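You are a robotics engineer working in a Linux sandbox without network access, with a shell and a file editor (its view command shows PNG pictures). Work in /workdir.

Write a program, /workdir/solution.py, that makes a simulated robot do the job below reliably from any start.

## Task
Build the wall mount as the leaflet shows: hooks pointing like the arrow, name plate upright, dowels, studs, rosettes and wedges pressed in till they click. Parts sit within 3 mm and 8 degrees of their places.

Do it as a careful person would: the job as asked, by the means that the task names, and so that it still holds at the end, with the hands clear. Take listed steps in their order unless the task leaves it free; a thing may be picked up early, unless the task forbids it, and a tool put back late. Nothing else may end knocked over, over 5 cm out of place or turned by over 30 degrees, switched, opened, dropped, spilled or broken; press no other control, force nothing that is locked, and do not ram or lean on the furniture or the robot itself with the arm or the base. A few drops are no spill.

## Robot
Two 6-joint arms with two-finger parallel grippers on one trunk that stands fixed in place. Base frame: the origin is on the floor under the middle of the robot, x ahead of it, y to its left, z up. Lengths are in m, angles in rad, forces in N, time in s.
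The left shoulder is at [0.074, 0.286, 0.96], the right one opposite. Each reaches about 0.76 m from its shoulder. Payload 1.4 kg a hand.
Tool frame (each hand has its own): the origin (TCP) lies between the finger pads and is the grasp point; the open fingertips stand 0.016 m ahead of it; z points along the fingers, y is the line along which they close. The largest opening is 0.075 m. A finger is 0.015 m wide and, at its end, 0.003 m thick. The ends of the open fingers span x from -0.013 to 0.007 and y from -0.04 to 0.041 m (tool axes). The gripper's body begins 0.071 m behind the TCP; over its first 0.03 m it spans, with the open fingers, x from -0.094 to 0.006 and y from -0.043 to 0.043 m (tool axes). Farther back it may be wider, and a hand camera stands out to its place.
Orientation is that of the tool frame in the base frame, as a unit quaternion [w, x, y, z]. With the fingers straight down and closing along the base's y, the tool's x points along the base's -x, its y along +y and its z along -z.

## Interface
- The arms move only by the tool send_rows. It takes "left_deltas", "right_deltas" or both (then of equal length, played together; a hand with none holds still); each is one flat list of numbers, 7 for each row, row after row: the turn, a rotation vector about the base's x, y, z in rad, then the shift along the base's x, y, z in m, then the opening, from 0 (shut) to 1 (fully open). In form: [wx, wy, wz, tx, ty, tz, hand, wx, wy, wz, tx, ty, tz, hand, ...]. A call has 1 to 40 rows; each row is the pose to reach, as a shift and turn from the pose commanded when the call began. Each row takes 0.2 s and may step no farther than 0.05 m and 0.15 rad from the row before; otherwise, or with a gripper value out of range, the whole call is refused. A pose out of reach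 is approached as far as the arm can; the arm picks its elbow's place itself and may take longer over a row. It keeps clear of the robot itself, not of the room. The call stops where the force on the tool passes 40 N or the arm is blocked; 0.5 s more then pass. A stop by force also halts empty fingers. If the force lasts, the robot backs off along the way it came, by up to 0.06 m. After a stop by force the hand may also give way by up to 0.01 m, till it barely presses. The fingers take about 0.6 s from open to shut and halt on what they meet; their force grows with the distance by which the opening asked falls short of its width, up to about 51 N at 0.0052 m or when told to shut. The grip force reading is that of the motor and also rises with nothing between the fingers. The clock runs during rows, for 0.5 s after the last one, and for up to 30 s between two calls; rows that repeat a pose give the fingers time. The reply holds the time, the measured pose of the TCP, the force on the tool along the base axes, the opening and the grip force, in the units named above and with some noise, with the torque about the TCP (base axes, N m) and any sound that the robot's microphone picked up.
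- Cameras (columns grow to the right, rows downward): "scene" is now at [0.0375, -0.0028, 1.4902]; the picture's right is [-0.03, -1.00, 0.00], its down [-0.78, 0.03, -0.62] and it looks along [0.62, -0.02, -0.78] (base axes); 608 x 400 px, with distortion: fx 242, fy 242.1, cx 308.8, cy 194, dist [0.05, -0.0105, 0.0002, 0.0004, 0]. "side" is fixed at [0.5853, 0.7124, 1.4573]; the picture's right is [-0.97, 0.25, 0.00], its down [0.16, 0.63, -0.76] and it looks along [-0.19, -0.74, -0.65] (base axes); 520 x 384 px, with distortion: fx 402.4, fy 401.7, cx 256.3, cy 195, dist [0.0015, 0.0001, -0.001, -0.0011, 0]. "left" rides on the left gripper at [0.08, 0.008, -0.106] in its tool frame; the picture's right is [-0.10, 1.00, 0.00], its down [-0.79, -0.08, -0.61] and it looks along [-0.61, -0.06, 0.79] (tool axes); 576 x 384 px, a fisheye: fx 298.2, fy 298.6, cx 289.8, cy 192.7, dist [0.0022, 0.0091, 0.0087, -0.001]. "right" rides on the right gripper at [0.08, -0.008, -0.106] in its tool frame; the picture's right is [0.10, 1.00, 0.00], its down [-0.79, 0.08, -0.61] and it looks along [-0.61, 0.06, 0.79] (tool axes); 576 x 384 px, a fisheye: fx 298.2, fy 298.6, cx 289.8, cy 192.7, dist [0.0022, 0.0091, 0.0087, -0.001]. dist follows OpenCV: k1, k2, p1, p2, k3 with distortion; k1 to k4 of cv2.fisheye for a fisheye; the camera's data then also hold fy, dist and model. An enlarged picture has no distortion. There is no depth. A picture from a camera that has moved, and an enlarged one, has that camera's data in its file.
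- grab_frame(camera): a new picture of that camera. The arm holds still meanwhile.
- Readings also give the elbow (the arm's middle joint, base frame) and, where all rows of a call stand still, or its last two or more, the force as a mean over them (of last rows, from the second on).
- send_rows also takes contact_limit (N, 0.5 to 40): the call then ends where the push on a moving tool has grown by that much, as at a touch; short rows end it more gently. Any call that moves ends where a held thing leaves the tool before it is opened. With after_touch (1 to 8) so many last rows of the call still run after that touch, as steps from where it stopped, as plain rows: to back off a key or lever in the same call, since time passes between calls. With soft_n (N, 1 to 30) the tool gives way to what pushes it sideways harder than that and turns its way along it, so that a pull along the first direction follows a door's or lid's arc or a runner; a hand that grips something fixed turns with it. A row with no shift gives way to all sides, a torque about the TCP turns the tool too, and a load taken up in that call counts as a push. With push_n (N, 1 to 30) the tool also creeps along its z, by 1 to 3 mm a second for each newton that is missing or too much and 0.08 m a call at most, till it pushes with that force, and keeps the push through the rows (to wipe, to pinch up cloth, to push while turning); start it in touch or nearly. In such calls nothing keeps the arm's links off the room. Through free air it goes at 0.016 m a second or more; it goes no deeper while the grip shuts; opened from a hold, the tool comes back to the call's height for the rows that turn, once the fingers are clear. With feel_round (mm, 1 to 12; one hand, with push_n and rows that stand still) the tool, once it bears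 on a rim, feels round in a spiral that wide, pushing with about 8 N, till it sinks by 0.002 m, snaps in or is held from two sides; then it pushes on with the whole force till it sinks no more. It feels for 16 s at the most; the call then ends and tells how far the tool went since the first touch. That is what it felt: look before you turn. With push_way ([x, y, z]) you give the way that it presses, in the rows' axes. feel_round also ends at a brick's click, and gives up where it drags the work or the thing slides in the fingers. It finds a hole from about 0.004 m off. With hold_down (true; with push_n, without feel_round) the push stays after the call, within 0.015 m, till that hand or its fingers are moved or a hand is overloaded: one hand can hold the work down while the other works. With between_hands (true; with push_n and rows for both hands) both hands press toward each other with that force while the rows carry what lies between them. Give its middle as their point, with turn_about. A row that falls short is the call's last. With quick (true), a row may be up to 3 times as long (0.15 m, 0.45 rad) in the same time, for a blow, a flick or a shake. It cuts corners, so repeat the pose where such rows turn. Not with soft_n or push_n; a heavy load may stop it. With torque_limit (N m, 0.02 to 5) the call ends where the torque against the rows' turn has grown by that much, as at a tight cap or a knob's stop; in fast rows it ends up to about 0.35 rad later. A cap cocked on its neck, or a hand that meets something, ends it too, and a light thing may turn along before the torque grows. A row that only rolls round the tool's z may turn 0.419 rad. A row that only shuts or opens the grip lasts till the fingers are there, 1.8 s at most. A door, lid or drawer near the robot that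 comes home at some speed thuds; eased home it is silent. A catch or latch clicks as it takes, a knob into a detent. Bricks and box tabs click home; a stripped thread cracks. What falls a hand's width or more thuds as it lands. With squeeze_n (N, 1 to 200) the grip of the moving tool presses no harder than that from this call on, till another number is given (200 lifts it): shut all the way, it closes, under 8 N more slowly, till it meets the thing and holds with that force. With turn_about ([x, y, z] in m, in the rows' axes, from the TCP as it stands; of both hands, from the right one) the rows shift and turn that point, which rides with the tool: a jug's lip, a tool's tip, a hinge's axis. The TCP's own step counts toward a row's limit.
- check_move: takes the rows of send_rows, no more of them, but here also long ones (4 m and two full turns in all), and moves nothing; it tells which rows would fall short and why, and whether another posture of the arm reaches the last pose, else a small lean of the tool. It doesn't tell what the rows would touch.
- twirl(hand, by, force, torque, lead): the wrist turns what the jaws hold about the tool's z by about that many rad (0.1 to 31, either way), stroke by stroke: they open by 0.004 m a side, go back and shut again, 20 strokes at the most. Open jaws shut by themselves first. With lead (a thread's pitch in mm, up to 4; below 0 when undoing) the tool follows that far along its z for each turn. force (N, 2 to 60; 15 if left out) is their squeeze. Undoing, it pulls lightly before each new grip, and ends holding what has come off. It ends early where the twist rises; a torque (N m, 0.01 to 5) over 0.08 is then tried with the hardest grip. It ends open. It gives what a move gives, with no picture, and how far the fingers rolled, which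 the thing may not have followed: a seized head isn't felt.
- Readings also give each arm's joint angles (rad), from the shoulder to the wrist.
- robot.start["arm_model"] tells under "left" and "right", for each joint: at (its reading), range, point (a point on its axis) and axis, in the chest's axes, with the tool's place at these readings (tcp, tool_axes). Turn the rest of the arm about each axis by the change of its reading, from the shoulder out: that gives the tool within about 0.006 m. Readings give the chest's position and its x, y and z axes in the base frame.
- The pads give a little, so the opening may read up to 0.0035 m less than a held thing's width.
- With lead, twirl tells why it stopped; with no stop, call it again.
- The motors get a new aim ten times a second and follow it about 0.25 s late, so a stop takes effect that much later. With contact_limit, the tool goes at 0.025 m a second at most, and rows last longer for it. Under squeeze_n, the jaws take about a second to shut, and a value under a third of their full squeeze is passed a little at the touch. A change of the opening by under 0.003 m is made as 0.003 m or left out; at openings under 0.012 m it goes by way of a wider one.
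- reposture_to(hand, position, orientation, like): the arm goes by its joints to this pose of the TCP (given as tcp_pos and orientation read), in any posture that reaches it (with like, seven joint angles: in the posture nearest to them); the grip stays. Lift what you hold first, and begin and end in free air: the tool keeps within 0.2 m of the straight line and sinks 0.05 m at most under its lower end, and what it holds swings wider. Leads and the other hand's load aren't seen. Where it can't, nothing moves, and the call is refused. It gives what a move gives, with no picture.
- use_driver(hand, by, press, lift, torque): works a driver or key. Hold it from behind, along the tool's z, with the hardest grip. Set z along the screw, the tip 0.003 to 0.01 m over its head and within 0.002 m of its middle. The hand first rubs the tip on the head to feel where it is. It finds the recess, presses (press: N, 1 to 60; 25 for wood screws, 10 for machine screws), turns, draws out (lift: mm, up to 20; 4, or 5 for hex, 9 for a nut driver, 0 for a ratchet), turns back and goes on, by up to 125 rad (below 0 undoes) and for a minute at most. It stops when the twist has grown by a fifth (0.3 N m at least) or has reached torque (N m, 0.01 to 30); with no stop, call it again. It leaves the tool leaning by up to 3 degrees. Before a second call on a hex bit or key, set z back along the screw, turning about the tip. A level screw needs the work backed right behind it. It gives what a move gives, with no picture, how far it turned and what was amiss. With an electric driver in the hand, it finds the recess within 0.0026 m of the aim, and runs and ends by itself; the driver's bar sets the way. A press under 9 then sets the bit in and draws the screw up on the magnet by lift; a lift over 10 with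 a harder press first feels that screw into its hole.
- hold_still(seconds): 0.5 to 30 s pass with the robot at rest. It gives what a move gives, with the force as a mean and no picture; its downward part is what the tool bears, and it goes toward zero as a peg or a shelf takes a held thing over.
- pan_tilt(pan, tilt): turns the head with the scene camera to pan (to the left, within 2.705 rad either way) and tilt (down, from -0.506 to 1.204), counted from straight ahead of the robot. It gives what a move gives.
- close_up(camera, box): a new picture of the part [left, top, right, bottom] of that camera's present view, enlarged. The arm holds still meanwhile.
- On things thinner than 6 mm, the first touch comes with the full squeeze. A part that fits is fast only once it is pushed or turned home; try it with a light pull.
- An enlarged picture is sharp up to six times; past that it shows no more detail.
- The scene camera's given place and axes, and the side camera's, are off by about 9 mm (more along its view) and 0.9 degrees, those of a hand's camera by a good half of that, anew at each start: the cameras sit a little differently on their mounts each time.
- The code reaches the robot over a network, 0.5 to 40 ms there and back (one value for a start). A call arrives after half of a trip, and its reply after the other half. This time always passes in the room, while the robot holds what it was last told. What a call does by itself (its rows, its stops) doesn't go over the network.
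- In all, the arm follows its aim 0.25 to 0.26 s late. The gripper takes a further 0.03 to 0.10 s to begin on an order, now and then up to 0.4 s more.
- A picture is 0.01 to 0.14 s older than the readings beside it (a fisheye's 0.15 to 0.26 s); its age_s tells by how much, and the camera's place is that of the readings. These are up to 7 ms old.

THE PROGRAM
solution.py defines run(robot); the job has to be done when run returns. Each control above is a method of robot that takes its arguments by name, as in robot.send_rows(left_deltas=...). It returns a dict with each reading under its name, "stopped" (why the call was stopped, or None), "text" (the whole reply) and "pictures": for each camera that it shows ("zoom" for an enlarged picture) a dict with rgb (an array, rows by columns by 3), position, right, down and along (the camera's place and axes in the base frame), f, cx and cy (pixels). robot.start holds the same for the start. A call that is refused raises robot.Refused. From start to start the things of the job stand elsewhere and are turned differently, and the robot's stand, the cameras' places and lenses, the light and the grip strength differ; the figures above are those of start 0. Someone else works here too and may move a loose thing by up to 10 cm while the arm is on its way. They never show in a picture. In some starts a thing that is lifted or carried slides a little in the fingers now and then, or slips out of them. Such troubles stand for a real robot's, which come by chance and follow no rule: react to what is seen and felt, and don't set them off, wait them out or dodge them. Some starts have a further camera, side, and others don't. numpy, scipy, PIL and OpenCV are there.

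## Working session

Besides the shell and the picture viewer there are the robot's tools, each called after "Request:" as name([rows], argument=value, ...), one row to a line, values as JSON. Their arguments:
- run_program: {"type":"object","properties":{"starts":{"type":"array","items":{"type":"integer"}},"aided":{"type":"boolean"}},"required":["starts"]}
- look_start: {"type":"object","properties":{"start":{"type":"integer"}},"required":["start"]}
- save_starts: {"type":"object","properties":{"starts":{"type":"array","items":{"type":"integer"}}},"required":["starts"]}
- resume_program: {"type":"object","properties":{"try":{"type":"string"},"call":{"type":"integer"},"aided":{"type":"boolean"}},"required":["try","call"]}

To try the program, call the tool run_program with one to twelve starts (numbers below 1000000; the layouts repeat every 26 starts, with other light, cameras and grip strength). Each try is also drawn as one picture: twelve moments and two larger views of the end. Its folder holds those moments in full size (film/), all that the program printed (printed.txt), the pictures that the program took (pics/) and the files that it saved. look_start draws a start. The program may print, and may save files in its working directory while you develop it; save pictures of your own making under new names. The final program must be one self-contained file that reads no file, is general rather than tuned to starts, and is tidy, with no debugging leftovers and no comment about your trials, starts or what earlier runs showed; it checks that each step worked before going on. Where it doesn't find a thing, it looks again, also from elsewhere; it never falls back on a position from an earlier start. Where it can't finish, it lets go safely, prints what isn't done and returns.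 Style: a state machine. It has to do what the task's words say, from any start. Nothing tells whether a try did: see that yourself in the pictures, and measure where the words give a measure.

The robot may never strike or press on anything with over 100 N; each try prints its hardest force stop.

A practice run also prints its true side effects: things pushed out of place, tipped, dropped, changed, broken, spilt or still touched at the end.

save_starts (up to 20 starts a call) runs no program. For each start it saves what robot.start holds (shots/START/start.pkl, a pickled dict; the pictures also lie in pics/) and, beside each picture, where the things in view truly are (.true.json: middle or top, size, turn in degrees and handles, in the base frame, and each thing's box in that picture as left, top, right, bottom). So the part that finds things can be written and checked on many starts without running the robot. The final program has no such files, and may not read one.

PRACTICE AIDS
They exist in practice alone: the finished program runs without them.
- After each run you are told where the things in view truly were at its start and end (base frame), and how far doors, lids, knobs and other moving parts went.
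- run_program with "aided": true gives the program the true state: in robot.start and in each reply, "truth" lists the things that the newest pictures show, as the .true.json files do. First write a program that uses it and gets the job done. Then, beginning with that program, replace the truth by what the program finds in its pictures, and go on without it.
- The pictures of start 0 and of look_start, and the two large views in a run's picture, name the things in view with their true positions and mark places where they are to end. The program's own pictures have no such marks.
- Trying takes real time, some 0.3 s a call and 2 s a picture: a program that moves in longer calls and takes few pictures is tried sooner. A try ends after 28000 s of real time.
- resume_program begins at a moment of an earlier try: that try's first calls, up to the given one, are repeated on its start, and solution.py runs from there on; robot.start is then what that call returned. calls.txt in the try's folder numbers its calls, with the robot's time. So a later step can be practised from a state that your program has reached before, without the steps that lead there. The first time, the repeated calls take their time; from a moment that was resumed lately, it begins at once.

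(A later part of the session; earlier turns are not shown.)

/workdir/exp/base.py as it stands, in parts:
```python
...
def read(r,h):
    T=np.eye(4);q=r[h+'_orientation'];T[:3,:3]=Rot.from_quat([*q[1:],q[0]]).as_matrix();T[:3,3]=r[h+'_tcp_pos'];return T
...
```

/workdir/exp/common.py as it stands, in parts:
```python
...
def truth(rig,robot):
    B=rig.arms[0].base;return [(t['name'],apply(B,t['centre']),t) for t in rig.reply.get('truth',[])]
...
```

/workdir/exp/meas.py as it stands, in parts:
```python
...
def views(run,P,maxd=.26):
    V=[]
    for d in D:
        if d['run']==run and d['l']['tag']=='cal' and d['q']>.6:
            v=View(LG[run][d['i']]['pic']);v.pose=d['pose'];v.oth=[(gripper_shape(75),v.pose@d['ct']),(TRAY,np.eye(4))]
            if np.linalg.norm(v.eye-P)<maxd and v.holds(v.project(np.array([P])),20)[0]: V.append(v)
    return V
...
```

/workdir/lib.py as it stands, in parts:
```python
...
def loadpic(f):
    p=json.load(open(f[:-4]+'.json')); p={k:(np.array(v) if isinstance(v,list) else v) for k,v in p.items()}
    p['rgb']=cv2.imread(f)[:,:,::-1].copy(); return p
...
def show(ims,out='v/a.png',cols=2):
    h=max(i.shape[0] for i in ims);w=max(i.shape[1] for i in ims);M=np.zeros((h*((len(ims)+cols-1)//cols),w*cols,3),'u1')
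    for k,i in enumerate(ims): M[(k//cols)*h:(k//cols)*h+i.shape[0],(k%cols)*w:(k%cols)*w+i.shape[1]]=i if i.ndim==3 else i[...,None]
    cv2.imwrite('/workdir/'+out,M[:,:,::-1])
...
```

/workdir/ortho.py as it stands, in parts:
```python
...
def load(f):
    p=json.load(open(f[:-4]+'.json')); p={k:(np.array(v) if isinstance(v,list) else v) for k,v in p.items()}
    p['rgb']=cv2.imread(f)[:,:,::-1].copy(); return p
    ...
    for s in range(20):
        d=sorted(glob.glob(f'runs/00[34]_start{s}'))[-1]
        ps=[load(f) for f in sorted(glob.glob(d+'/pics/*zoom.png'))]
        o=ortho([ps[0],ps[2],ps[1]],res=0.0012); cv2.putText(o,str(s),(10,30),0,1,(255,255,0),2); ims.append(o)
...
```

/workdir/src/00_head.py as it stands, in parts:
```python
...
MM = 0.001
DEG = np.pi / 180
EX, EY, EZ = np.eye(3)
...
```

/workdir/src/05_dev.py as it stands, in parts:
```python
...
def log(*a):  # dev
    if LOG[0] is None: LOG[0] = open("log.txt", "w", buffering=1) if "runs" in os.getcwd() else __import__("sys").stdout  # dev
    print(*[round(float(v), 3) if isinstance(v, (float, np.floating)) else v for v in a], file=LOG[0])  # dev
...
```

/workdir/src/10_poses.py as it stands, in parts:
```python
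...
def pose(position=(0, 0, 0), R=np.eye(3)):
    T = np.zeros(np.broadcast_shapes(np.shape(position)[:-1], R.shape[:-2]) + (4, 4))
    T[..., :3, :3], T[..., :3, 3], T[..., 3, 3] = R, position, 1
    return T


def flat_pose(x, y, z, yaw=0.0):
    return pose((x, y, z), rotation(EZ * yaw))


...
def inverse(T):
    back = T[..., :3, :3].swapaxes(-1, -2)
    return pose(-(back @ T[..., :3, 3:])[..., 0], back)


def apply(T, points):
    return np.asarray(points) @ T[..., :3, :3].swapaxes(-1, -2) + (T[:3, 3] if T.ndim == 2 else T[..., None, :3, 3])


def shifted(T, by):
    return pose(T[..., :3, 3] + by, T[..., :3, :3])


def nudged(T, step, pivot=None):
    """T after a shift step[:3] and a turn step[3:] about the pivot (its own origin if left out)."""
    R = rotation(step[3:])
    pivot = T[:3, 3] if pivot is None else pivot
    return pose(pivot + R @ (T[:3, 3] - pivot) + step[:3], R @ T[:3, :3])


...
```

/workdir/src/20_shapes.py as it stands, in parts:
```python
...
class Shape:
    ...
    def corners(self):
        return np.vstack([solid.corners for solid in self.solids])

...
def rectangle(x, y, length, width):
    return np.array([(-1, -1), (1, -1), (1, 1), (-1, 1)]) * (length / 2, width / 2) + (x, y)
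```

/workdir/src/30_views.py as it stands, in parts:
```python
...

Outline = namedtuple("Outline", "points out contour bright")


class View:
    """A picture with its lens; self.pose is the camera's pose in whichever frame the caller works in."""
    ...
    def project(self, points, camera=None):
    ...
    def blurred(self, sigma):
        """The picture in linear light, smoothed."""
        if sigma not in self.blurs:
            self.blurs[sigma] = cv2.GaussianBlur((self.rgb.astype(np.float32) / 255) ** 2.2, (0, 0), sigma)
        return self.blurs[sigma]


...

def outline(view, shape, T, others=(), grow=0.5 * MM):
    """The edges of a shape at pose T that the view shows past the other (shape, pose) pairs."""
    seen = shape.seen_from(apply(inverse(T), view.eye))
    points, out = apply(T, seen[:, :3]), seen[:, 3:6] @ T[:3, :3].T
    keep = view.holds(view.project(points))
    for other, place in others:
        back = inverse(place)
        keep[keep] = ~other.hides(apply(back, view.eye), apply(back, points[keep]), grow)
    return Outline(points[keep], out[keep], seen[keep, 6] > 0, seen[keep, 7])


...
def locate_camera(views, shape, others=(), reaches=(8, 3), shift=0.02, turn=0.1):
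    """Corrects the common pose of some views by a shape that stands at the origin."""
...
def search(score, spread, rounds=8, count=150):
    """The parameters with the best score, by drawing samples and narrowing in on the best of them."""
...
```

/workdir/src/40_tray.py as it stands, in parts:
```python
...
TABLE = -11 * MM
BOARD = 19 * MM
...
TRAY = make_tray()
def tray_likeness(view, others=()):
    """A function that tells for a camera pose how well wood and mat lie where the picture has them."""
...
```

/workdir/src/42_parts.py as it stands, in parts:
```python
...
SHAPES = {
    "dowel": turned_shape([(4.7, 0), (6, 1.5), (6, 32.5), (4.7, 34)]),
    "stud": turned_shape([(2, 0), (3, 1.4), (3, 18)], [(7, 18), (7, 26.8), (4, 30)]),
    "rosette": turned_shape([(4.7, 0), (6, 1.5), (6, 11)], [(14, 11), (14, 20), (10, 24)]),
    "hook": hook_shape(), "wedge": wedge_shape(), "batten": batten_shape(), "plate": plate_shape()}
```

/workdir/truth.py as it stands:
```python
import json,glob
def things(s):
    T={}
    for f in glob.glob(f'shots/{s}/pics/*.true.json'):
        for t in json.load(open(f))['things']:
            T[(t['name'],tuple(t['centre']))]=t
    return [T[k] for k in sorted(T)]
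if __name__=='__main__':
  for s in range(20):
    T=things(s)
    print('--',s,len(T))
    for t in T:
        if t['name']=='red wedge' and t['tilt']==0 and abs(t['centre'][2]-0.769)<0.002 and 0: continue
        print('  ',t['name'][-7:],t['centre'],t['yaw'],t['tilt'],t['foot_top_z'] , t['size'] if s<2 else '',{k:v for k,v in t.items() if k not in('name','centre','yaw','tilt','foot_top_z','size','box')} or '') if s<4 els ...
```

```bash
cd /workdir && cat > lg <<'E'
#!/bin/bash
d=${1:-$(ls -d /workdir/runs/*/ | tail -1)}; grep -v -E "grab_frame|close_up|^drift" $d/log.txt
E
chmod +x lg; sed -i 's/e\[:300\]/e[:420]/' src/05_dev.py; ./lg | tail -n +20 | grep -v "^look" | cut -c1-420
```

```text
  #25 t36 right 2  at [-161.6 -231.1  126.9] F [0.1, 0.3, -0.2] gap 26.2/0
  #26 t38 right 9  at [-162.3 -231.1   63.2] F [0.1, 0.6, 1.9] gap 26.2/0
standing pre [0.0 0.1 0.0 | 0.0 0.0 -0.0] 99 0.572
  #28 t40 right 5  at [-161.7 -231.1   37. ] F [0.9, 0.5, 0.8] gap 26.2/0
  #29 t41 right 2  at [-161.6 -231.1   36.6] F [0.4, 0.3, 0.3] gap 10.3/55
inhand grip [-0.0 0.1 -1.1 | -0.1 -0.3 0.0] 47 0.713 foot [-160.4 -230.9    0.9] axis [-0.2 -0.3]
  #32 t44 right 11  at [-161.1 -231.1  136.4] F [-0.1, -0.6, -1.8] gap 10.3/55
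  #33 t45 right 5  at [-80.4 -75.5 128.3] F [-2.1, -0.9, -0.3] gap 10.3/55
  #34 t48 right 9  at [-80.9 -75.1  59.4] F [0.1, -0.1, 0.2] gap 10.3/56
inhand hover [-0.0 -0.0 -0.0 | 0.0 -0.1 -0.0] 47 0.636 foot [-79.2 -75.5  23.4] axis [-0.2  0.1]
  #37 t49 right 3  at [-81.3 -74.9  59.1] F [0.8, -0.2, 0.4] gap 10.3/55
inhand hover [0.0 -0.0 -0.0 | 0.0 -0.0 -0.0] 47 0.638 foot [-79.5 -75.6  23.1] axis [-0.1  0.1]
  #40 t50 right 3  at [-81.1 -75.   59. ] F [0.1, 0.0, 0.5] gap 10.3/55
inhand hover [0.0 -0.0 -0.0 | 0.0 -0.0 -0.0] 47 0.639 foot [-79.5 -75.6  23.1] axis [-0.1  0.1]
  #43 t52 right 5 {'contact_limit': 5} at [-80.8 -74.2  49.4] F [2.0, -0.5, -2.0] gap 10.3/54 stopped in row 2 (right hand): the force on the tool changed by as much as was asked; the commanded pose now lies on the row's line, as far along as the tool got
stopped in row 2 (right hand): the force on the tool changed by as much as was asked; the commanded pose now lies on the row's line, as far along as the tool got
inhand in5 [-0.1 0.0 0.1 | -0.0 -0.2 0.0] 28 0.619 foot [-79.2 -75.1  12.9] axis [-0.3 -0.1]
  #46 t53 right 4 {'contact_limit': 10} at [-80.4 -75.   46.8] F [0.9, -0.6, -0.2] gap 10.3/55 stopped in row 2 (right hand): the force on the tool changed by as much as was asked; the commanded pose now lies on the row's line, as far along as the tool got
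stopped in row 2 (right hand): the force on the tool changed by as much as was asked; the commanded pose now lies on the row's line, as far along as the tool got
inhand in10 [-0.0 -0.0 -0.0 | 0.0 -0.1 -0.0] 24 0.621 foot [-79.2 -75.1  10.9] axis [-0.1 -0. ]
  #49 t55 right 4 {'contact_limit': 20} at [-81.4 -75.2  39.9] F [-1.6, 0.1, 15.8] gap 10.3/55 heard: snap
heard: snap
inhand in20 [0.0 -0.0 -0.0 | 0.0 -0.0 -0.0] 21 0.566 foot [-79.2 -75.2   6.2] axis [-0.2 -0. ]
  #52 t57 right 4 {'contact_limit': 30} at [-82.1 -76.4  35.8] F [-2.6, -1.4, 28.6] gap 10.3/55
head pan, tilt: [0.0, 1.0]
inhand in30 [0.0 0.0 -0.0 | -0.0 0.1 0.0] 21 0.578 foot [-79.2 -75.2   6. ] axis [0.4 0.2]
  #55 t60 right 2  at [-79.8 -75.   42.6] F [-0.7, -0.4, -0.3] gap 26.4/0
  #56 t61 right 3  at [-79.8 -75.   42.6] F [-0.6, -0.2, 0.2] gap 26.4/0
  #57 t63 right 10  at [-80.  -74.9  98.6] F [-0.2, 0.1, -1.2] gap 26.4/0
  #58 t66 right 8  at [  98.6 -276.5  127.2] F [-4.6, 0.7, 0.2] gap 26.4/0
  #59 t66 right 2  at [  99.  -276.   127.7] F [-1.8, 0.2, -1.2] gap 26.4/0
  #60 t69 right 9  at [  99.  -276.4   62.3] F [0.2, 0.8, -0.8] gap 26.4/0
standing pre [-0.1 -0.3 0.1 | 0.0 0.0 -0.0] 94 0.526
  #62 t70 right 5  at [  99.2 -276.8   37.7] F [-2.6, 0.9, -0.9] gap 26.4/0
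  #63 t72 right 2  at [  99.2 -276.8   37.7] F [0.1, -0.6, 1.5] gap 10.3/54
inhand grip [1.3 -0.1 0.8 | 0.2 -0.5 -0.1] 59 0.583 foot [ 103.5 -277.1    0.6] axis [-0.5 -0.3]
  #66 t74 right 10  at [  99.1 -276.6  135.2] F [-0.1, -0.2, -1.2] gap 10.6/55
  #67 t76 right 6  at [ 75.  -77.4 129.1] F [-0.1, 0.1, -0.4] gap 10.6/55
  #68 t78 right 9  at [ 74.  -76.2  58.6] F [-3.5, -0.4, 0.5] gap 10.6/55
inhand hover [-0.1 0.2 0.1 | -0.2 -0.2 0.1] 66 0.637 foot [ 78.  -74.1  23.6] axis [-0.4 -0.8]
  #71 t80 right 3  at [ 75.9 -76.7  58.9] F [-1.1, -1.1, -0.4] gap 10.6/55
inhand hover [0.0 0.0 0.0 | -0.1 0.1 0.1] 66 0.623 foot [ 79.5 -75.4  21. ] axis [ 0.1 -0.3]
  #74 t81 right 3  at [ 75.2 -75.9  59.5] F [-0.8, 0.0, 0.5] gap 10.6/55
inhand hover [-0.0 0.0 0.0 | -0.1 -0.1 0.0] 66 0.624 foot [ 79.2 -75.4  21.3] axis [ 0.1 -0.4]
  #77 t84 right 10 {'push_n': 5, 'push_way': [0, 0, -1]} at [ 74.6 -76.4  51.6] F [-0.8, -1.4, 5.6] gap 10.6/55
inhand push5 [-0.3 0.1 0.2 | -0.0 -0.4 0.0] 42 0.584 foot [ 78.9 -75.4  15.1] axis [-0.2 -0.6]
  #80 t87 right 10 {'push_n': 15, 'push_way': [0, 0, -1]} at [ 74.1 -76.2  40.6] F [-6.7, -2.6, 14.5] gap 10.6/55 heard: snap
inhand push15 [0.1 0.0 -0.1 | -0.0 0.4 0.0] 30 0.549 foot [ 78.7 -75.4   6.1] axis [-0.  -0.5]
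  #83 t90 right 10 {'push_n': 25, 'push_way': [0, 0, -1]} at [ 74.5 -76.8  38.3] F [-10.5, -3.9, 25.0] gap 10.6/55
inhand push25 [0.1 0.0 0.0 | 0.0 0.7 -0.0] 30 0.543 foot [ 78.9 -75.3   5.7] axis [ 0.4 -0.3]
  #86 t92 right 2  at [ 75.2 -76.8  44. ] F [0.0, 0.2, -0.1] gap 26.4/0
  #87 t93 right 3  at [ 75.2 -76.8  43.9] F [0.6, -0.6, -0.4] gap 26.4/0
  #88 t96 right 10  at [ 74.8 -77.  100.2] F [-0.2, -1.1, -0.2] gap 26.4/0
  #89 t98 right 8  at [  93.  -363.9  128.2] F [-4.3, 1.8, -0.4] gap 26.4/0
  #90 t99 right 2  at [  93.4 -363.7  128.6] F [-1.8, 1.0, -0.8] gap 26.4/0
  #91 t101 right 9  at [  91.6 -364.    62.6] F [-1.5, 0.4, 0.3] gap 26.4/0
standing pre [0.4 0.1 0.0 | 0.0 0.0 -0.0] 89 0.474
  #93 t103 right 5  at [  92.  -363.3   37.2] F [1.5, -0.2, -0.8] gap 26.4/0
  #94 t104 right 2  at [  93.4 -364.4   38.3] F [-2.2, 0.1, -0.8] gap 10.6/55
inhand grip [-0.2 -0.2 -0.1 | -0.1 0.6 0.0] 55 0.259 foot [  97.7 -361.3    2.3] axis [0.6 0.2]
  #97 t107 right 10  at [  92.1 -362.6  136.3] F [-0.6, 0.2, -0.1] gap 10.6/55
  #98 t110 right 13  at [-82.8  75.3 128. ] F [2.2, 1.9, -0.1] gap 10.6/56
  #99 t112 right 9  at [-84.   75.1  59.3] F [-0.2, 0.7, -0.2] gap 10.6/55
inhand hover [2.0 0.3 0.3 | 0.2 -0.5 -0.1] 66 0.649 foot [-81.5  77.4  20.8] axis [-0.5 -0.2]
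  #102 t114 right 3  at [-80.6  76.1  62.5] F [-0.6, -0.4, 0.4] gap 10.6/55
inhand hover [0.1 -0.1 -0.2 | 0.1 -0.4 -0.0] 67 0.652 foot [-78.5  79.   24. ] axis [-0.6 -0.4]
  #105 t115 right 3  at [-80.2  76.3  62.9] F [-1.0, -0.5, 0.7] gap 10.6/55
inhand hover [0.0 -0.0 -0.1 | 0.0 -0.1 -0.0] 67 0.648 foot [-78.2  78.7  24.5] axis [-0.3 -0.1]
  #108 t133 right 3 {'push_n': 20, 'push_way': [0, 0, -1], 'feel_round': 4} at [-81.3  75.7  56. ] F [-0.3, 0.5, 7.4] gap 10.6/55 the right tool went since the first touch: [0.0003, 0.0004, -0.0002]
inhand feel [0.2 -0.1 -0.3 | 0.0 0.0 -0.0] 62 0.652 foot [-76.4  79.6  19.5] axis [-3.3 -2.5]
  #111 t134 right 2  at [-90.3  69.1  46.8] F [-0.7, -0.1, 0.2] gap 26.4/0
  #112 t135 right 3  at [-90.4  69.   46.7] F [-0.1, 0.6, 0.6] gap 26.4/0
  #113 t138 right 10  at [-92.8  66.8 122.5] F [0.4, 1.2, -0.4] gap 26.4/0
  #114 t142 right 20  at [-338.  -418.7  279.2] F [1.0, -0.6, 0.6] gap 26.4/0
```

```bash
cd /workdir
grep -A5 -E "#(43|46|49|52|77|80|83|108) " runs/009_start11/log.txt | grep -E "^(drift|look|  #.*right [0-9])" | cut -c1-150; sed -n '52,56p' runs/009_start11/calls.txt | cut -c1-400
```

```text
  #43 t52 right 5 {'contact_limit': 5} at [-80.8 -74.2  49.4] F [2.0, -0.5, -2.0] gap 10.3/54 stopped in row 2 (right hand): the force on the tool cha
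drift [-0.1 -0.2 -0.0 | -0.0 0.0 -0.1]
look right False 680 0.71 [0.3 -1.6 -0.7 | -0.2 0.1 -0.2]
  #46 t53 right 4 {'contact_limit': 10} at [-80.4 -75.   46.8] F [0.9, -0.6, -0.2] gap 10.3/55 stopped in row 2 (right hand): the force on the tool ch
drift [-0.3 -0.1 0.0 | -0.0 -0.1 -0.1]
look right False 663 0.7 [0.1 -0.6 -0.2 | -0.2 -0.1 -0.0]
  #49 t55 right 4 {'contact_limit': 20} at [-81.4 -75.2  39.9] F [-1.6, 0.1, 15.8] gap 10.3/55 heard: snap
drift [0.2 0.0 0.1 | 0.0 0.0 0.0]
look right False 636 0.689 [1.0 -0.5 2.1 | -0.1 -0.3 -0.0]
  #52 t57 right 4 {'contact_limit': 30} at [-82.1 -76.4  35.8] F [-2.6, -1.4, 28.6] gap 10.3/55
drift [-0.0 0.1 -0.2 | 0.0 0.0 0.1]
look right False 632 0.692 [2.1 0.9 5.9 | 0.2 -0.8 0.1]
  #77 t84 right 10 {'push_n': 5, 'push_way': [0, 0, -1]} at [ 74.6 -76.4  51.6] F [-0.8, -1.4, 5.6] gap 10.6/55
drift [-0.3 -0.0 0.1 | 0.0 -0.0 -0.1]
look right False 259 0.841 [-0.0 -0.7 0.4 | -0.0 -0.0 -0.0]
  #80 t87 right 10 {'push_n': 15, 'push_way': [0, 0, -1]} at [ 74.1 -76.2  40.6] F [-6.7, -2.6, 14.5] gap 10.6/55 heard: snap
drift [-0.4 -0.6 0.1 | 0.0 -0.0 -0.1]
look right False 253 0.833 [0.4 -0.9 2.4 | 0.0 -0.2 -0.0]
  #83 t90 right 10 {'push_n': 25, 'push_way': [0, 0, -1]} at [ 74.5 -76.8  38.3] F [-10.5, -3.9, 25.0] gap 10.6/55
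drift [-0.6 -0.3 0.0 | -0.0 0.0 -0.1]
look right False 253 0.819 [0.1 -0.2 4.5 | 0.0 -0.3 -0.1]
  #108 t133 right 3 {'push_n': 20, 'push_way': [0, 0, -1], 'feel_round': 4} at [-81.3  75.7  56. ] F [-0.3, 0.5, 7.4] gap 10.6/55 the right tool went 
drift [-0.2 -0.3 -0.2 | 0.1 -0.0 0.0]
look right False 713 0.606 [0.6 0.3 -0.6 | -0.1 -0.3 -0.3]
52 56.9 s send_rows
53 56.9 s grab_frame
54 57.1 s close_up
55 59.5 s send_rows
56 60.6 s send_rows
```

```bash
cd /workdir && python3 - <<'E'
p='/workdir/src/30_views.py';t=open(p).read()
t=t.replace("cv2.GaussianBlur((self.rgb.astype(np.float32) / 255) ** 2.2, (0, 0), sigma)","cv2.GaussianBlur(LINEAR[self.rgb], (0, 0), sigma)")
t=t.replace('''Outline = namedtuple("Outline", "points out contour bright")
''','''Outline = namedtuple("Outline", "points out contour bright")
LINEAR = (np.arange(256, dtype=np.float32) / 255) ** 2.2
''')
t=t.replace('''def outline(view''','''def mosaic(views, xs, ys, grain=0.6 * MM):
    """Joins views that share one eye into a view straight down, over these ranges of the plane z = 0."""
    eye = views[0].eye
    x, y = np.meshgrid(np.arange(xs[1], xs[0], -grain), np.arange(ys[1], ys[0], -grain), indexing="ij")
    spots = np.stack([x, y, np.zeros_like(x)], -1)[::8, ::8]
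    rgb, depth = np.zeros((len(spots) * 8 - 8, spots.shape[1] * 8 - 8, 3), np.uint8), 0
    grid = np.stack(np.meshgrid(np.arange(rgb.shape[1]), np.arange(rgb.shape[0])), -1).astype(np.float32) / 8
    for view in views:
        pixels = cv2.remap(view.project(spots).astype(np.float32), grid, None, cv2.INTER_LINEAR)
        inside = np.minimum(pixels, view.size - 1 - pixels).min(-1) * view.focal[0]
        rgb[inside > depth] = cv2.remap(view.rgb, pixels, None, cv2.INTER_CUBIC)[inside > depth]
        depth = np.maximum(depth, inside)
    return View({"rgb": rgb, "f": eye[2] / grain, "cx": (ys[1] - eye[1]) / grain + 0.5,
                 "cy": (xs[1] - eye[0]) / grain + 0.5, "position": eye, "right": -EY, "down": -EX, "along": -EZ})


def outline(view''')
open(p,'w').write(t)
E
cat > exp/mos.py <<'E'
from lib import *
import truth
M={}
for s in range(20):
    d=sorted(glob.glob(f'runs/00[34]_start{s}'))[-1]
    wide=View(loadpic(sorted(glob.glob(d+'/pics/00[1-3]_scene.png'))[-1]));Z=[View(loadpic(f)) for f in sorted(glob.glob(d+'/pics/*zoom.png'))]
    t0=time.time()
    wide.pose = inverse(flat_pose(0.52, 0, 0.751)) @ wide.told
    likeness, seen = tray_likeness(wide), wide.pose
    tries = [flat_pose(x, y, 0, yaw) @ seen for x in np.arange(-0.2, 0.2, 0.02) for y in np.arange(-0.24, 0.25, 0.02) for yaw in np.arange(-3, 4) * 5 * DEG]
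    wide.pose = max(tries, key=likeness)
    likeness, seen = tray_likeness(wide), wide.pose
    step, _ = search(lambda x: likeness(nudged(seen, x, np.zeros(3))), np.repeat([0.012, 0.02], 3))
    wide.pose = nudged(seen, step, np.zeros(3))
    locate_camera([wide], TRAY, reaches=(4, 2))
    for v in Z: v.pose=wide.pose
    _,w=locate_camera(Z,TRAY,reaches=(8,4,2));wide.pose=Z[0].pose;t1=time.time()
    m=mosaic([wide]+Z,(-.28,.26),(-.62,.62))
    T=truth.things(s);wx=[t['centre'] for t in T if t['name']=='red wedge'];c=np.mean(wx,0)+(.04,.378,-.018)
    print(s,w.mean().round(2),round(t1-t0,1),round(time.time()-t1,1),c,inverse(Z[0].pose@inverse(Z[0].told))[:3,3]-c)
    wide.blurs={}
    M[s]=dict(m=m,wide=wide,c=c,truth=[(t['name'].split()[-1],np.array(t['centre'])-c,t['yaw'],t['tilt'],t) for t in T])
pickle.dump({s:{**d,'m':d['m'].__dict__,'wide':d['wide'].__dict__} for s,d in M.items()},open('/workdir/v/mos.pkl','wb'))
show([cv2.resize(M[s]['m'].rgb,None,fx=.45,fy=.45,interpolation=cv2.INTER_AREA) for s in(1,3,7,9,13,14)],cols=2)
E
cat >> lib.py <<'E'
def asview(d):
    v=View.__new__(View);v.__dict__.update(d);v.blurs={};return v
def mosaics():
    return {s:{**d,'m':asview(d['m']),'wide':asview(d['wide'])} for s,d in pickle.load(open('/workdir/v/mos.pkl','rb')).items()}
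E
./py exp/mos.py
```

```text
0 0.86 1.9 0.8 [ 0.538 -0.052  0.751] [ 0.0155 -0.0018 -0.0076]
1 0.86 1.3 0.7 [ 0.488 -0.002  0.751] [ 0.0022  0.0058 -0.0091]
2 0.84 1.4 0.7 [0.538 0.048 0.751] [-0.0049  0.0055 -0.0026]
3 0.85 2.2 0.8 [ 0.488 -0.102  0.751] [ 0.0044 -0.0083 -0.0057]
4 0.86 1.4 0.7 [0.538 0.048 0.751] [-0.0094 -0.0012  0.0023]
5 0.85 1.4 0.6 [0.588 0.098 0.751] [ 0.0022  0.0069 -0.0028]
6 0.86 1.3 0.7 [0.438 0.048 0.751] [-0.0134 -0.0046 -0.0006]
7 0.85 1.4 0.6 [ 0.538 -0.052  0.751] [ 0.0018 -0.0114 -0.0031]
8 0.85 1.4 0.6 [0.588 0.098 0.751] [-0.0018  0.0002  0.0097]
9 0.85 1.4 0.7 [0.588 0.048 0.751] [-0.0138  0.0011 -0.0109]
10 0.86 1.4 0.6 [0.538 0.048 0.751] [-0.0218  0.0018  0.012 ]
11 0.87 1.4 0.6 [ 0.538 -0.052  0.751] [ 0.0059  0.0075 -0.01  ]
12 0.84 1.4 0.7 [ 0.588 -0.102  0.751] [-0.0049  0.0015 -0.0245]
13 0.86 1.9 0.7 [ 0.538 -0.002  0.751] [-0.006  -0.004  -0.0014]
14 0.87 1.6 0.7 [0.488 0.048 0.751] [-0.0189 -0.0137  0.0159]
15 0.87 1.4 0.6 [ 0.488 -0.002  0.751] [ 0.0053  0.0026 -0.0018]
16 0.87 1.4 0.7 [0.438 0.098 0.751] [ 0.0003 -0.0098  0.0033]
17 0.84 1.4 0.7 [0.488 0.048 0.751] [-0.0043 -0.0177 -0.0042]
18 0.86 2.2 1.0 [0.438 0.048 0.751] [ 0.0001 -0.0087  0.0072]
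19 0.85 2.1 1.1 [ 0.538 -0.002  0.751] [-0.02    0.0001  0.0121]
```

View /workdir/v/a.png

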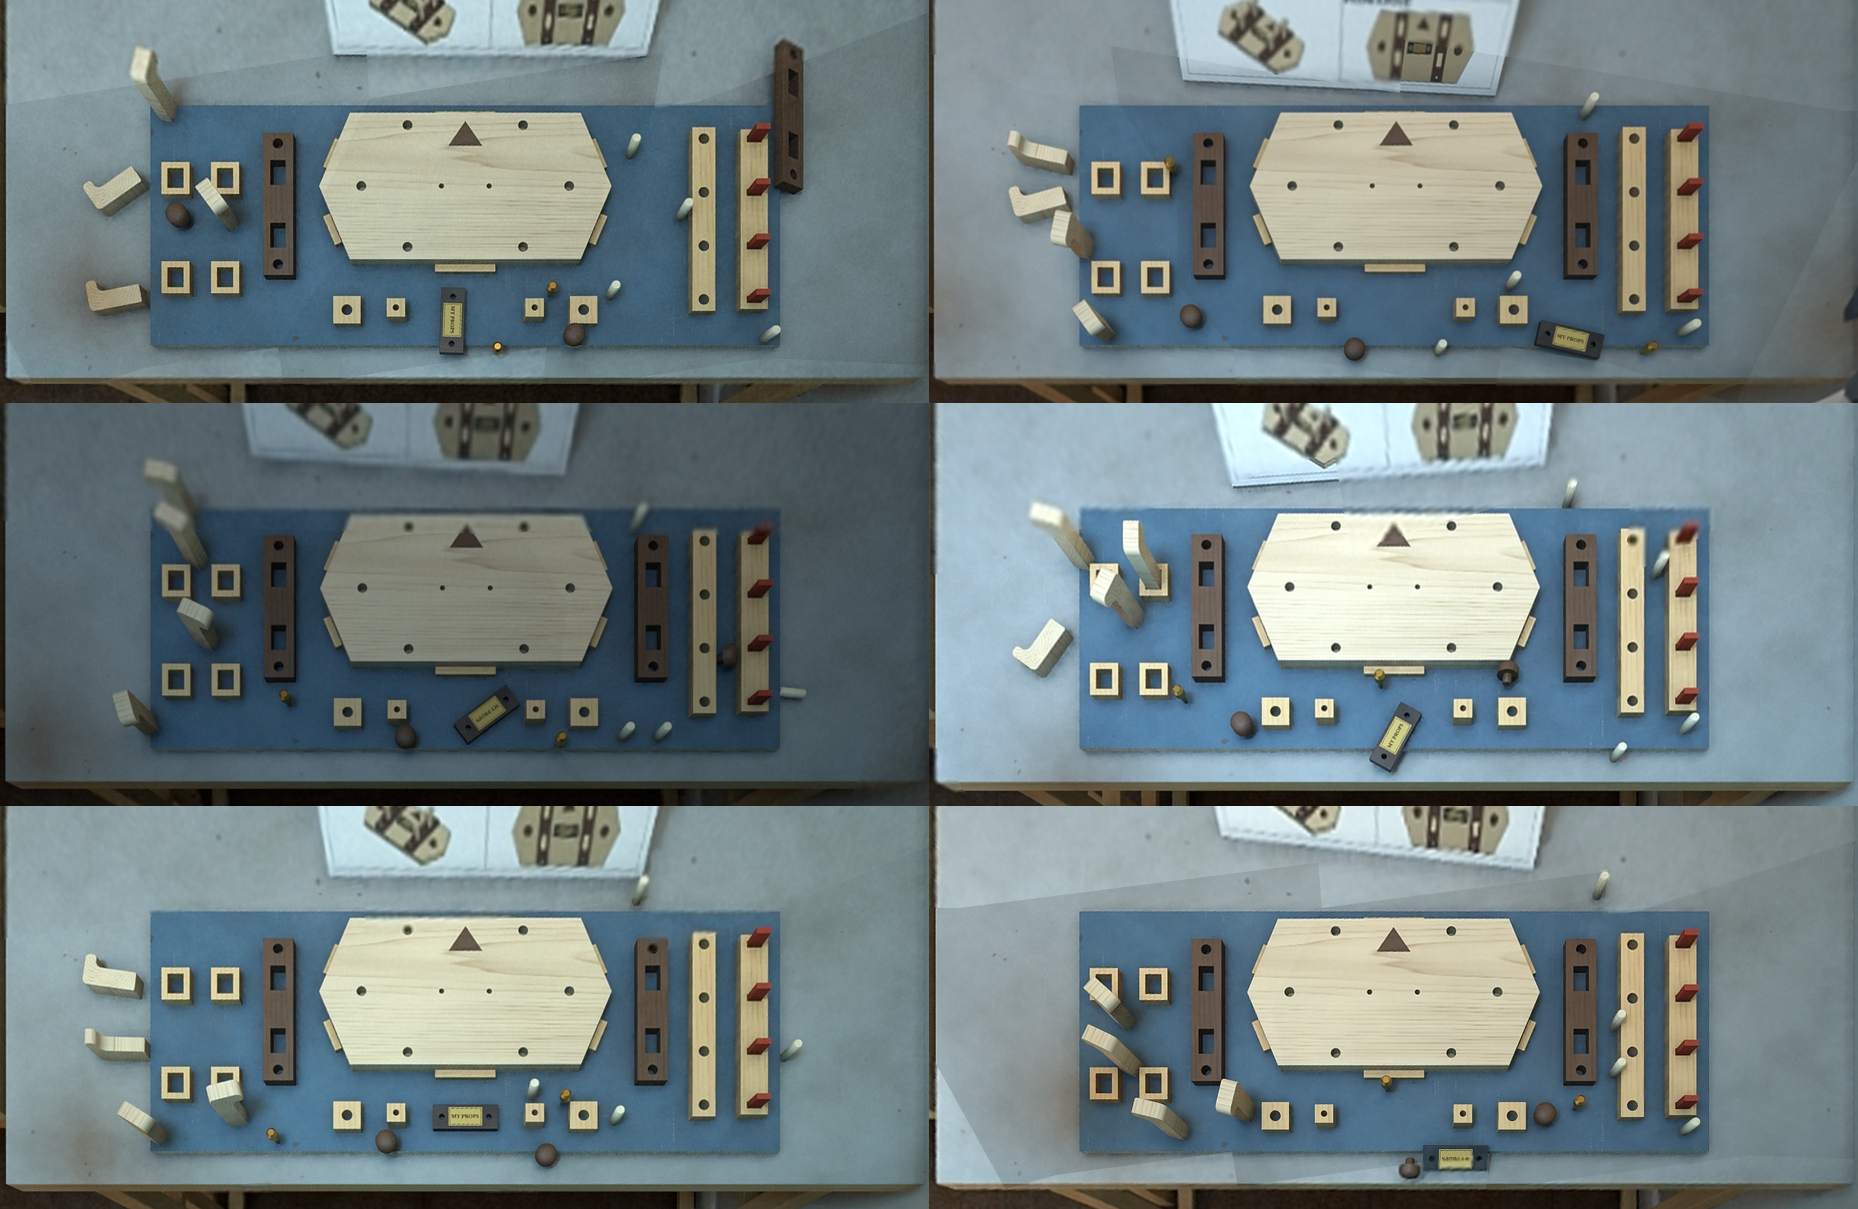

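```bash
cd /workdir && python3 - <<'E'
p='/workdir/src/30_views.py';t=open(p).read()
t=t.replace('''        rgb[inside > depth] = cv2.remap(view.rgb, pixels, None, cv2.INTER_CUBIC)[inside > depth]
        depth = np.maximum(depth, inside)
''','''        piece = cv2.remap(view.rgb, pixels, None, cv2.INTER_CUBIC)
        shared = (np.minimum(inside, depth) > 0)[::6, ::6]
        gain = np.median(rgb[::6, ::6][shared] / (piece[::6, ::6][shared] + 0.5), axis=0) if shared.any() else 1
        rgb[inside > depth] = np.minimum(piece[inside > depth] * gain, 255)
        depth = np.maximum(depth, inside)
''')
t=t.replace("min(-1) * view.focal[0]","min(-1) * view.focal[0] ** 3")
t=t.replace('''def mosaic(''','''def painted(view, shape, T, canvas=None, value=1):
    """A picture that holds the value wherever the shape covers the view."""
    canvas = np.zeros(view.rgb.shape[:2], np.uint8) if canvas is None else canvas
    for solid in shape.solids:
        pixels = np.clip(view.project(apply(T, solid.corners)), -5000, 5000)
        cv2.fillConvexPoly(canvas, cv2.convexHull((pixels * 8).round().astype(np.int32)), value, shift=3)
    return canvas


def mosaic(''')
open(p,'w').write(t)
E
./py exp/mos.py >/dev/null; cat > exp/col.py <<'E'
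from lib import *
M=mosaics();S={}
def add(k,F,m,er=2):
    m=cv2.erode(m.astype('u1'),np.ones((2*er+1,)*2,'u1'))>0
    if m.any(): v=F[m];S.setdefault(k,[]).append(v[np.random.choice(len(v),400)])
for s,d in M.items():
    v=d['m'];L=np.log(v.blurred(.8)+.004)
    bm=np.zeros(v.rgb.shape[:2],'u1');cv2.fillConvexPoly(bm,v.project(np.c_[rectangle(-.02,0,.12,.24),np.full(4,BOARD)]).astype('i4'),1)
    w=np.median(L[bm>0],0);L=L-w;F=np.stack([L[...,0]-L[...,1],L[...,2]-L[...,1],L[...,1]],-1)
    fg=np.zeros_like(bm)
    for n,c,yaw,tilt,t in d['truth']:
        if tilt>3: continue
        sh=SHAPES[n];T=flat_pose(0,0,0,(yaw+90)*DEG);T=shifted(T,c-apply(T,sh.middle));m=painted(v,sh,T);fg|=m;add(n,F,m,1 if n in('stud','wedge') else 2)
    tr=np.zeros_like(bm)
    for so in TRAY.solids:
        if so.corners[:,2].min()>=0: cv2.fillConvexPoly(tr,cv2.convexHull(v.project(so.corners).astype('i4')),1)
    mat=np.zeros_like(bm);cv2.fillConvexPoly(mat,v.project(np.c_[rectangle(-.04,0,.32,.84),np.zeros(4)]).astype('i4'),1)
    tb=np.zeros_like(bm);cv2.fillConvexPoly(tb,v.project(np.c_[rectangle(-.05,0,.36,1.12),np.full(4,TABLE)]).astype('i4'),1)
    add('mat',F,mat&~tr&~fg&1);add('table',F,tb&~mat&~fg&1);add('wood',F,tr&~fg&~bm&1)
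    print(s,w.round(2),np.median(S['mat'][-1],0).round(2),np.median(S['table'][-1],0).round(2))
S={k:np.vstack(v) for k,v in S.items()};pickle.dump(S,open('/tmp/col.pkl','wb'))
col=dict(mat=(0,90,255),table=(150,150,150),wood=(255,200,0),hook=(0,200,0),dowel=(255,255,255),batten=(160,80,30),plate=(200,0,200),stud=(0,255,255),wedge=(255,0,0))
A=np.zeros((600,700,3),'u1');B=A.copy()
for k,c in col.items():
    X=S[k][np.random.choice(len(S[k]),1500)];print(k,np.percentile(X,[5,50,95],axis=0).T.round(2).tolist())
    for a,b,l in X: cv2.circle(A,(int(250+a*200),int(300-b*170)),1,c);cv2.circle(B,(int(560+l*130),int(300-b*170)),1,c)
show([A,B])
E
./py exp/col.py
```

```text
0 [-0.17 -0.18 -0.54] [-0.78  0.72 -1.49] [-0.31  0.38 -0.86]
1 [-0.42 -0.41 -0.72] [-0.79  0.73 -1.57] [-0.32  0.37 -0.98]
2 [-0.49 -0.44 -0.7 ] [-0.8   0.74 -1.56] [-0.32  0.37 -0.9 ]
3 [-0.47 -0.54 -0.84] [-0.81  0.75 -1.57] [-0.31  0.37 -0.96]
4 [-0.16 -0.15 -0.42] [-0.79  0.69 -1.52] [-0.3   0.35 -0.88]
5 [-0.48 -0.39 -0.57] [-0.83  0.73 -1.57] [-0.34  0.38 -0.85]
6 [-0.53 -0.45 -0.67] [-0.79  0.72 -1.7 ] [-0.34  0.38 -0.96]
7 [-1.47 -1.44 -1.67] [-0.79  0.75 -1.61] [-0.33  0.4  -0.93]
8 [-0.36 -0.36 -0.65] [-0.79  0.7  -1.6 ] [-0.33  0.38 -0.81]
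9 [-0.13 -0.11 -0.31] [-0.81  0.71 -1.52] [-0.32  0.36 -0.85]
10 [-0.17 -0.17 -0.47] [-0.78  0.72 -1.58] [-0.32  0.38 -0.89]
11 [-0.12 -0.23 -0.6 ] [-0.78  0.74 -1.55] [-0.34  0.41 -0.85]
12 [-0.32 -0.31 -0.51] [-0.83  0.7  -1.44] [-0.32  0.36 -0.76]
13 [-0.4  -0.38 -0.7 ] [-0.8   0.74 -1.55] [-0.32  0.38 -0.86]
14 [-0.13 -0.19 -0.5 ] [-0.79  0.73 -1.67] [-0.27  0.35 -0.96]
15 [-0.07 -0.18 -0.57] [-0.78  0.72 -1.59] [-0.3   0.36 -0.94]
16 [-0.12 -0.21 -0.56] [-0.76  0.7  -1.72] [-0.34  0.39 -1.  ]
17 [ 0.    0.   -0.28] [-0.72  0.59 -1.46] [-0.24  0.26 -0.81]
18 [-0.42 -0.47 -0.74] [-0.77  0.72 -1.72] [-0.33  0.38 -0.96]
19 [ 0.   -0.   -0.31] [-0.77  0.72 -1.53] [-0.3   0.37 -0.9 ]
mat [[-0.9, -0.79, -0.62], [0.58, 0.72, 0.79], [-2.16, -1.57, -1.28]]
table [[-0.44, -0.32, -0.17], [0.23, 0.37, 0.46], [-1.52, -0.89, -0.48]]
wood [[-0.1, 0.03, 0.2], [-0.37, -0.04, 0.06], [-2.24, -0.1, 0.1]]
hook [[-0.34, -0.04, 0.17], [-0.26, -0.0, 0.14], [-2.47, -1.21, 0.12]]
dowel [[-0.51, -0.23, -0.06], [0.01, 0.09, 0.24], [-2.61, -0.78, 0.12]]
batten [[-0.59, 0.24, 0.36], [-0.14, 0.0, 0.64], [-4.33, -2.14, -1.8]]
plate [[-0.4, -0.03, 0.1], [-0.76, 0.23, 0.52], [-3.49, -1.89, -0.31]]
stud [[-0.63, 0.18, 0.49], [-1.32, -0.78, 0.28], [-3.21, -2.04, -0.68]]
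wedge [[0.15, 1.42, 1.69], [-0.44, -0.2, 0.05], [-4.22, -3.32, -0.58]]
```

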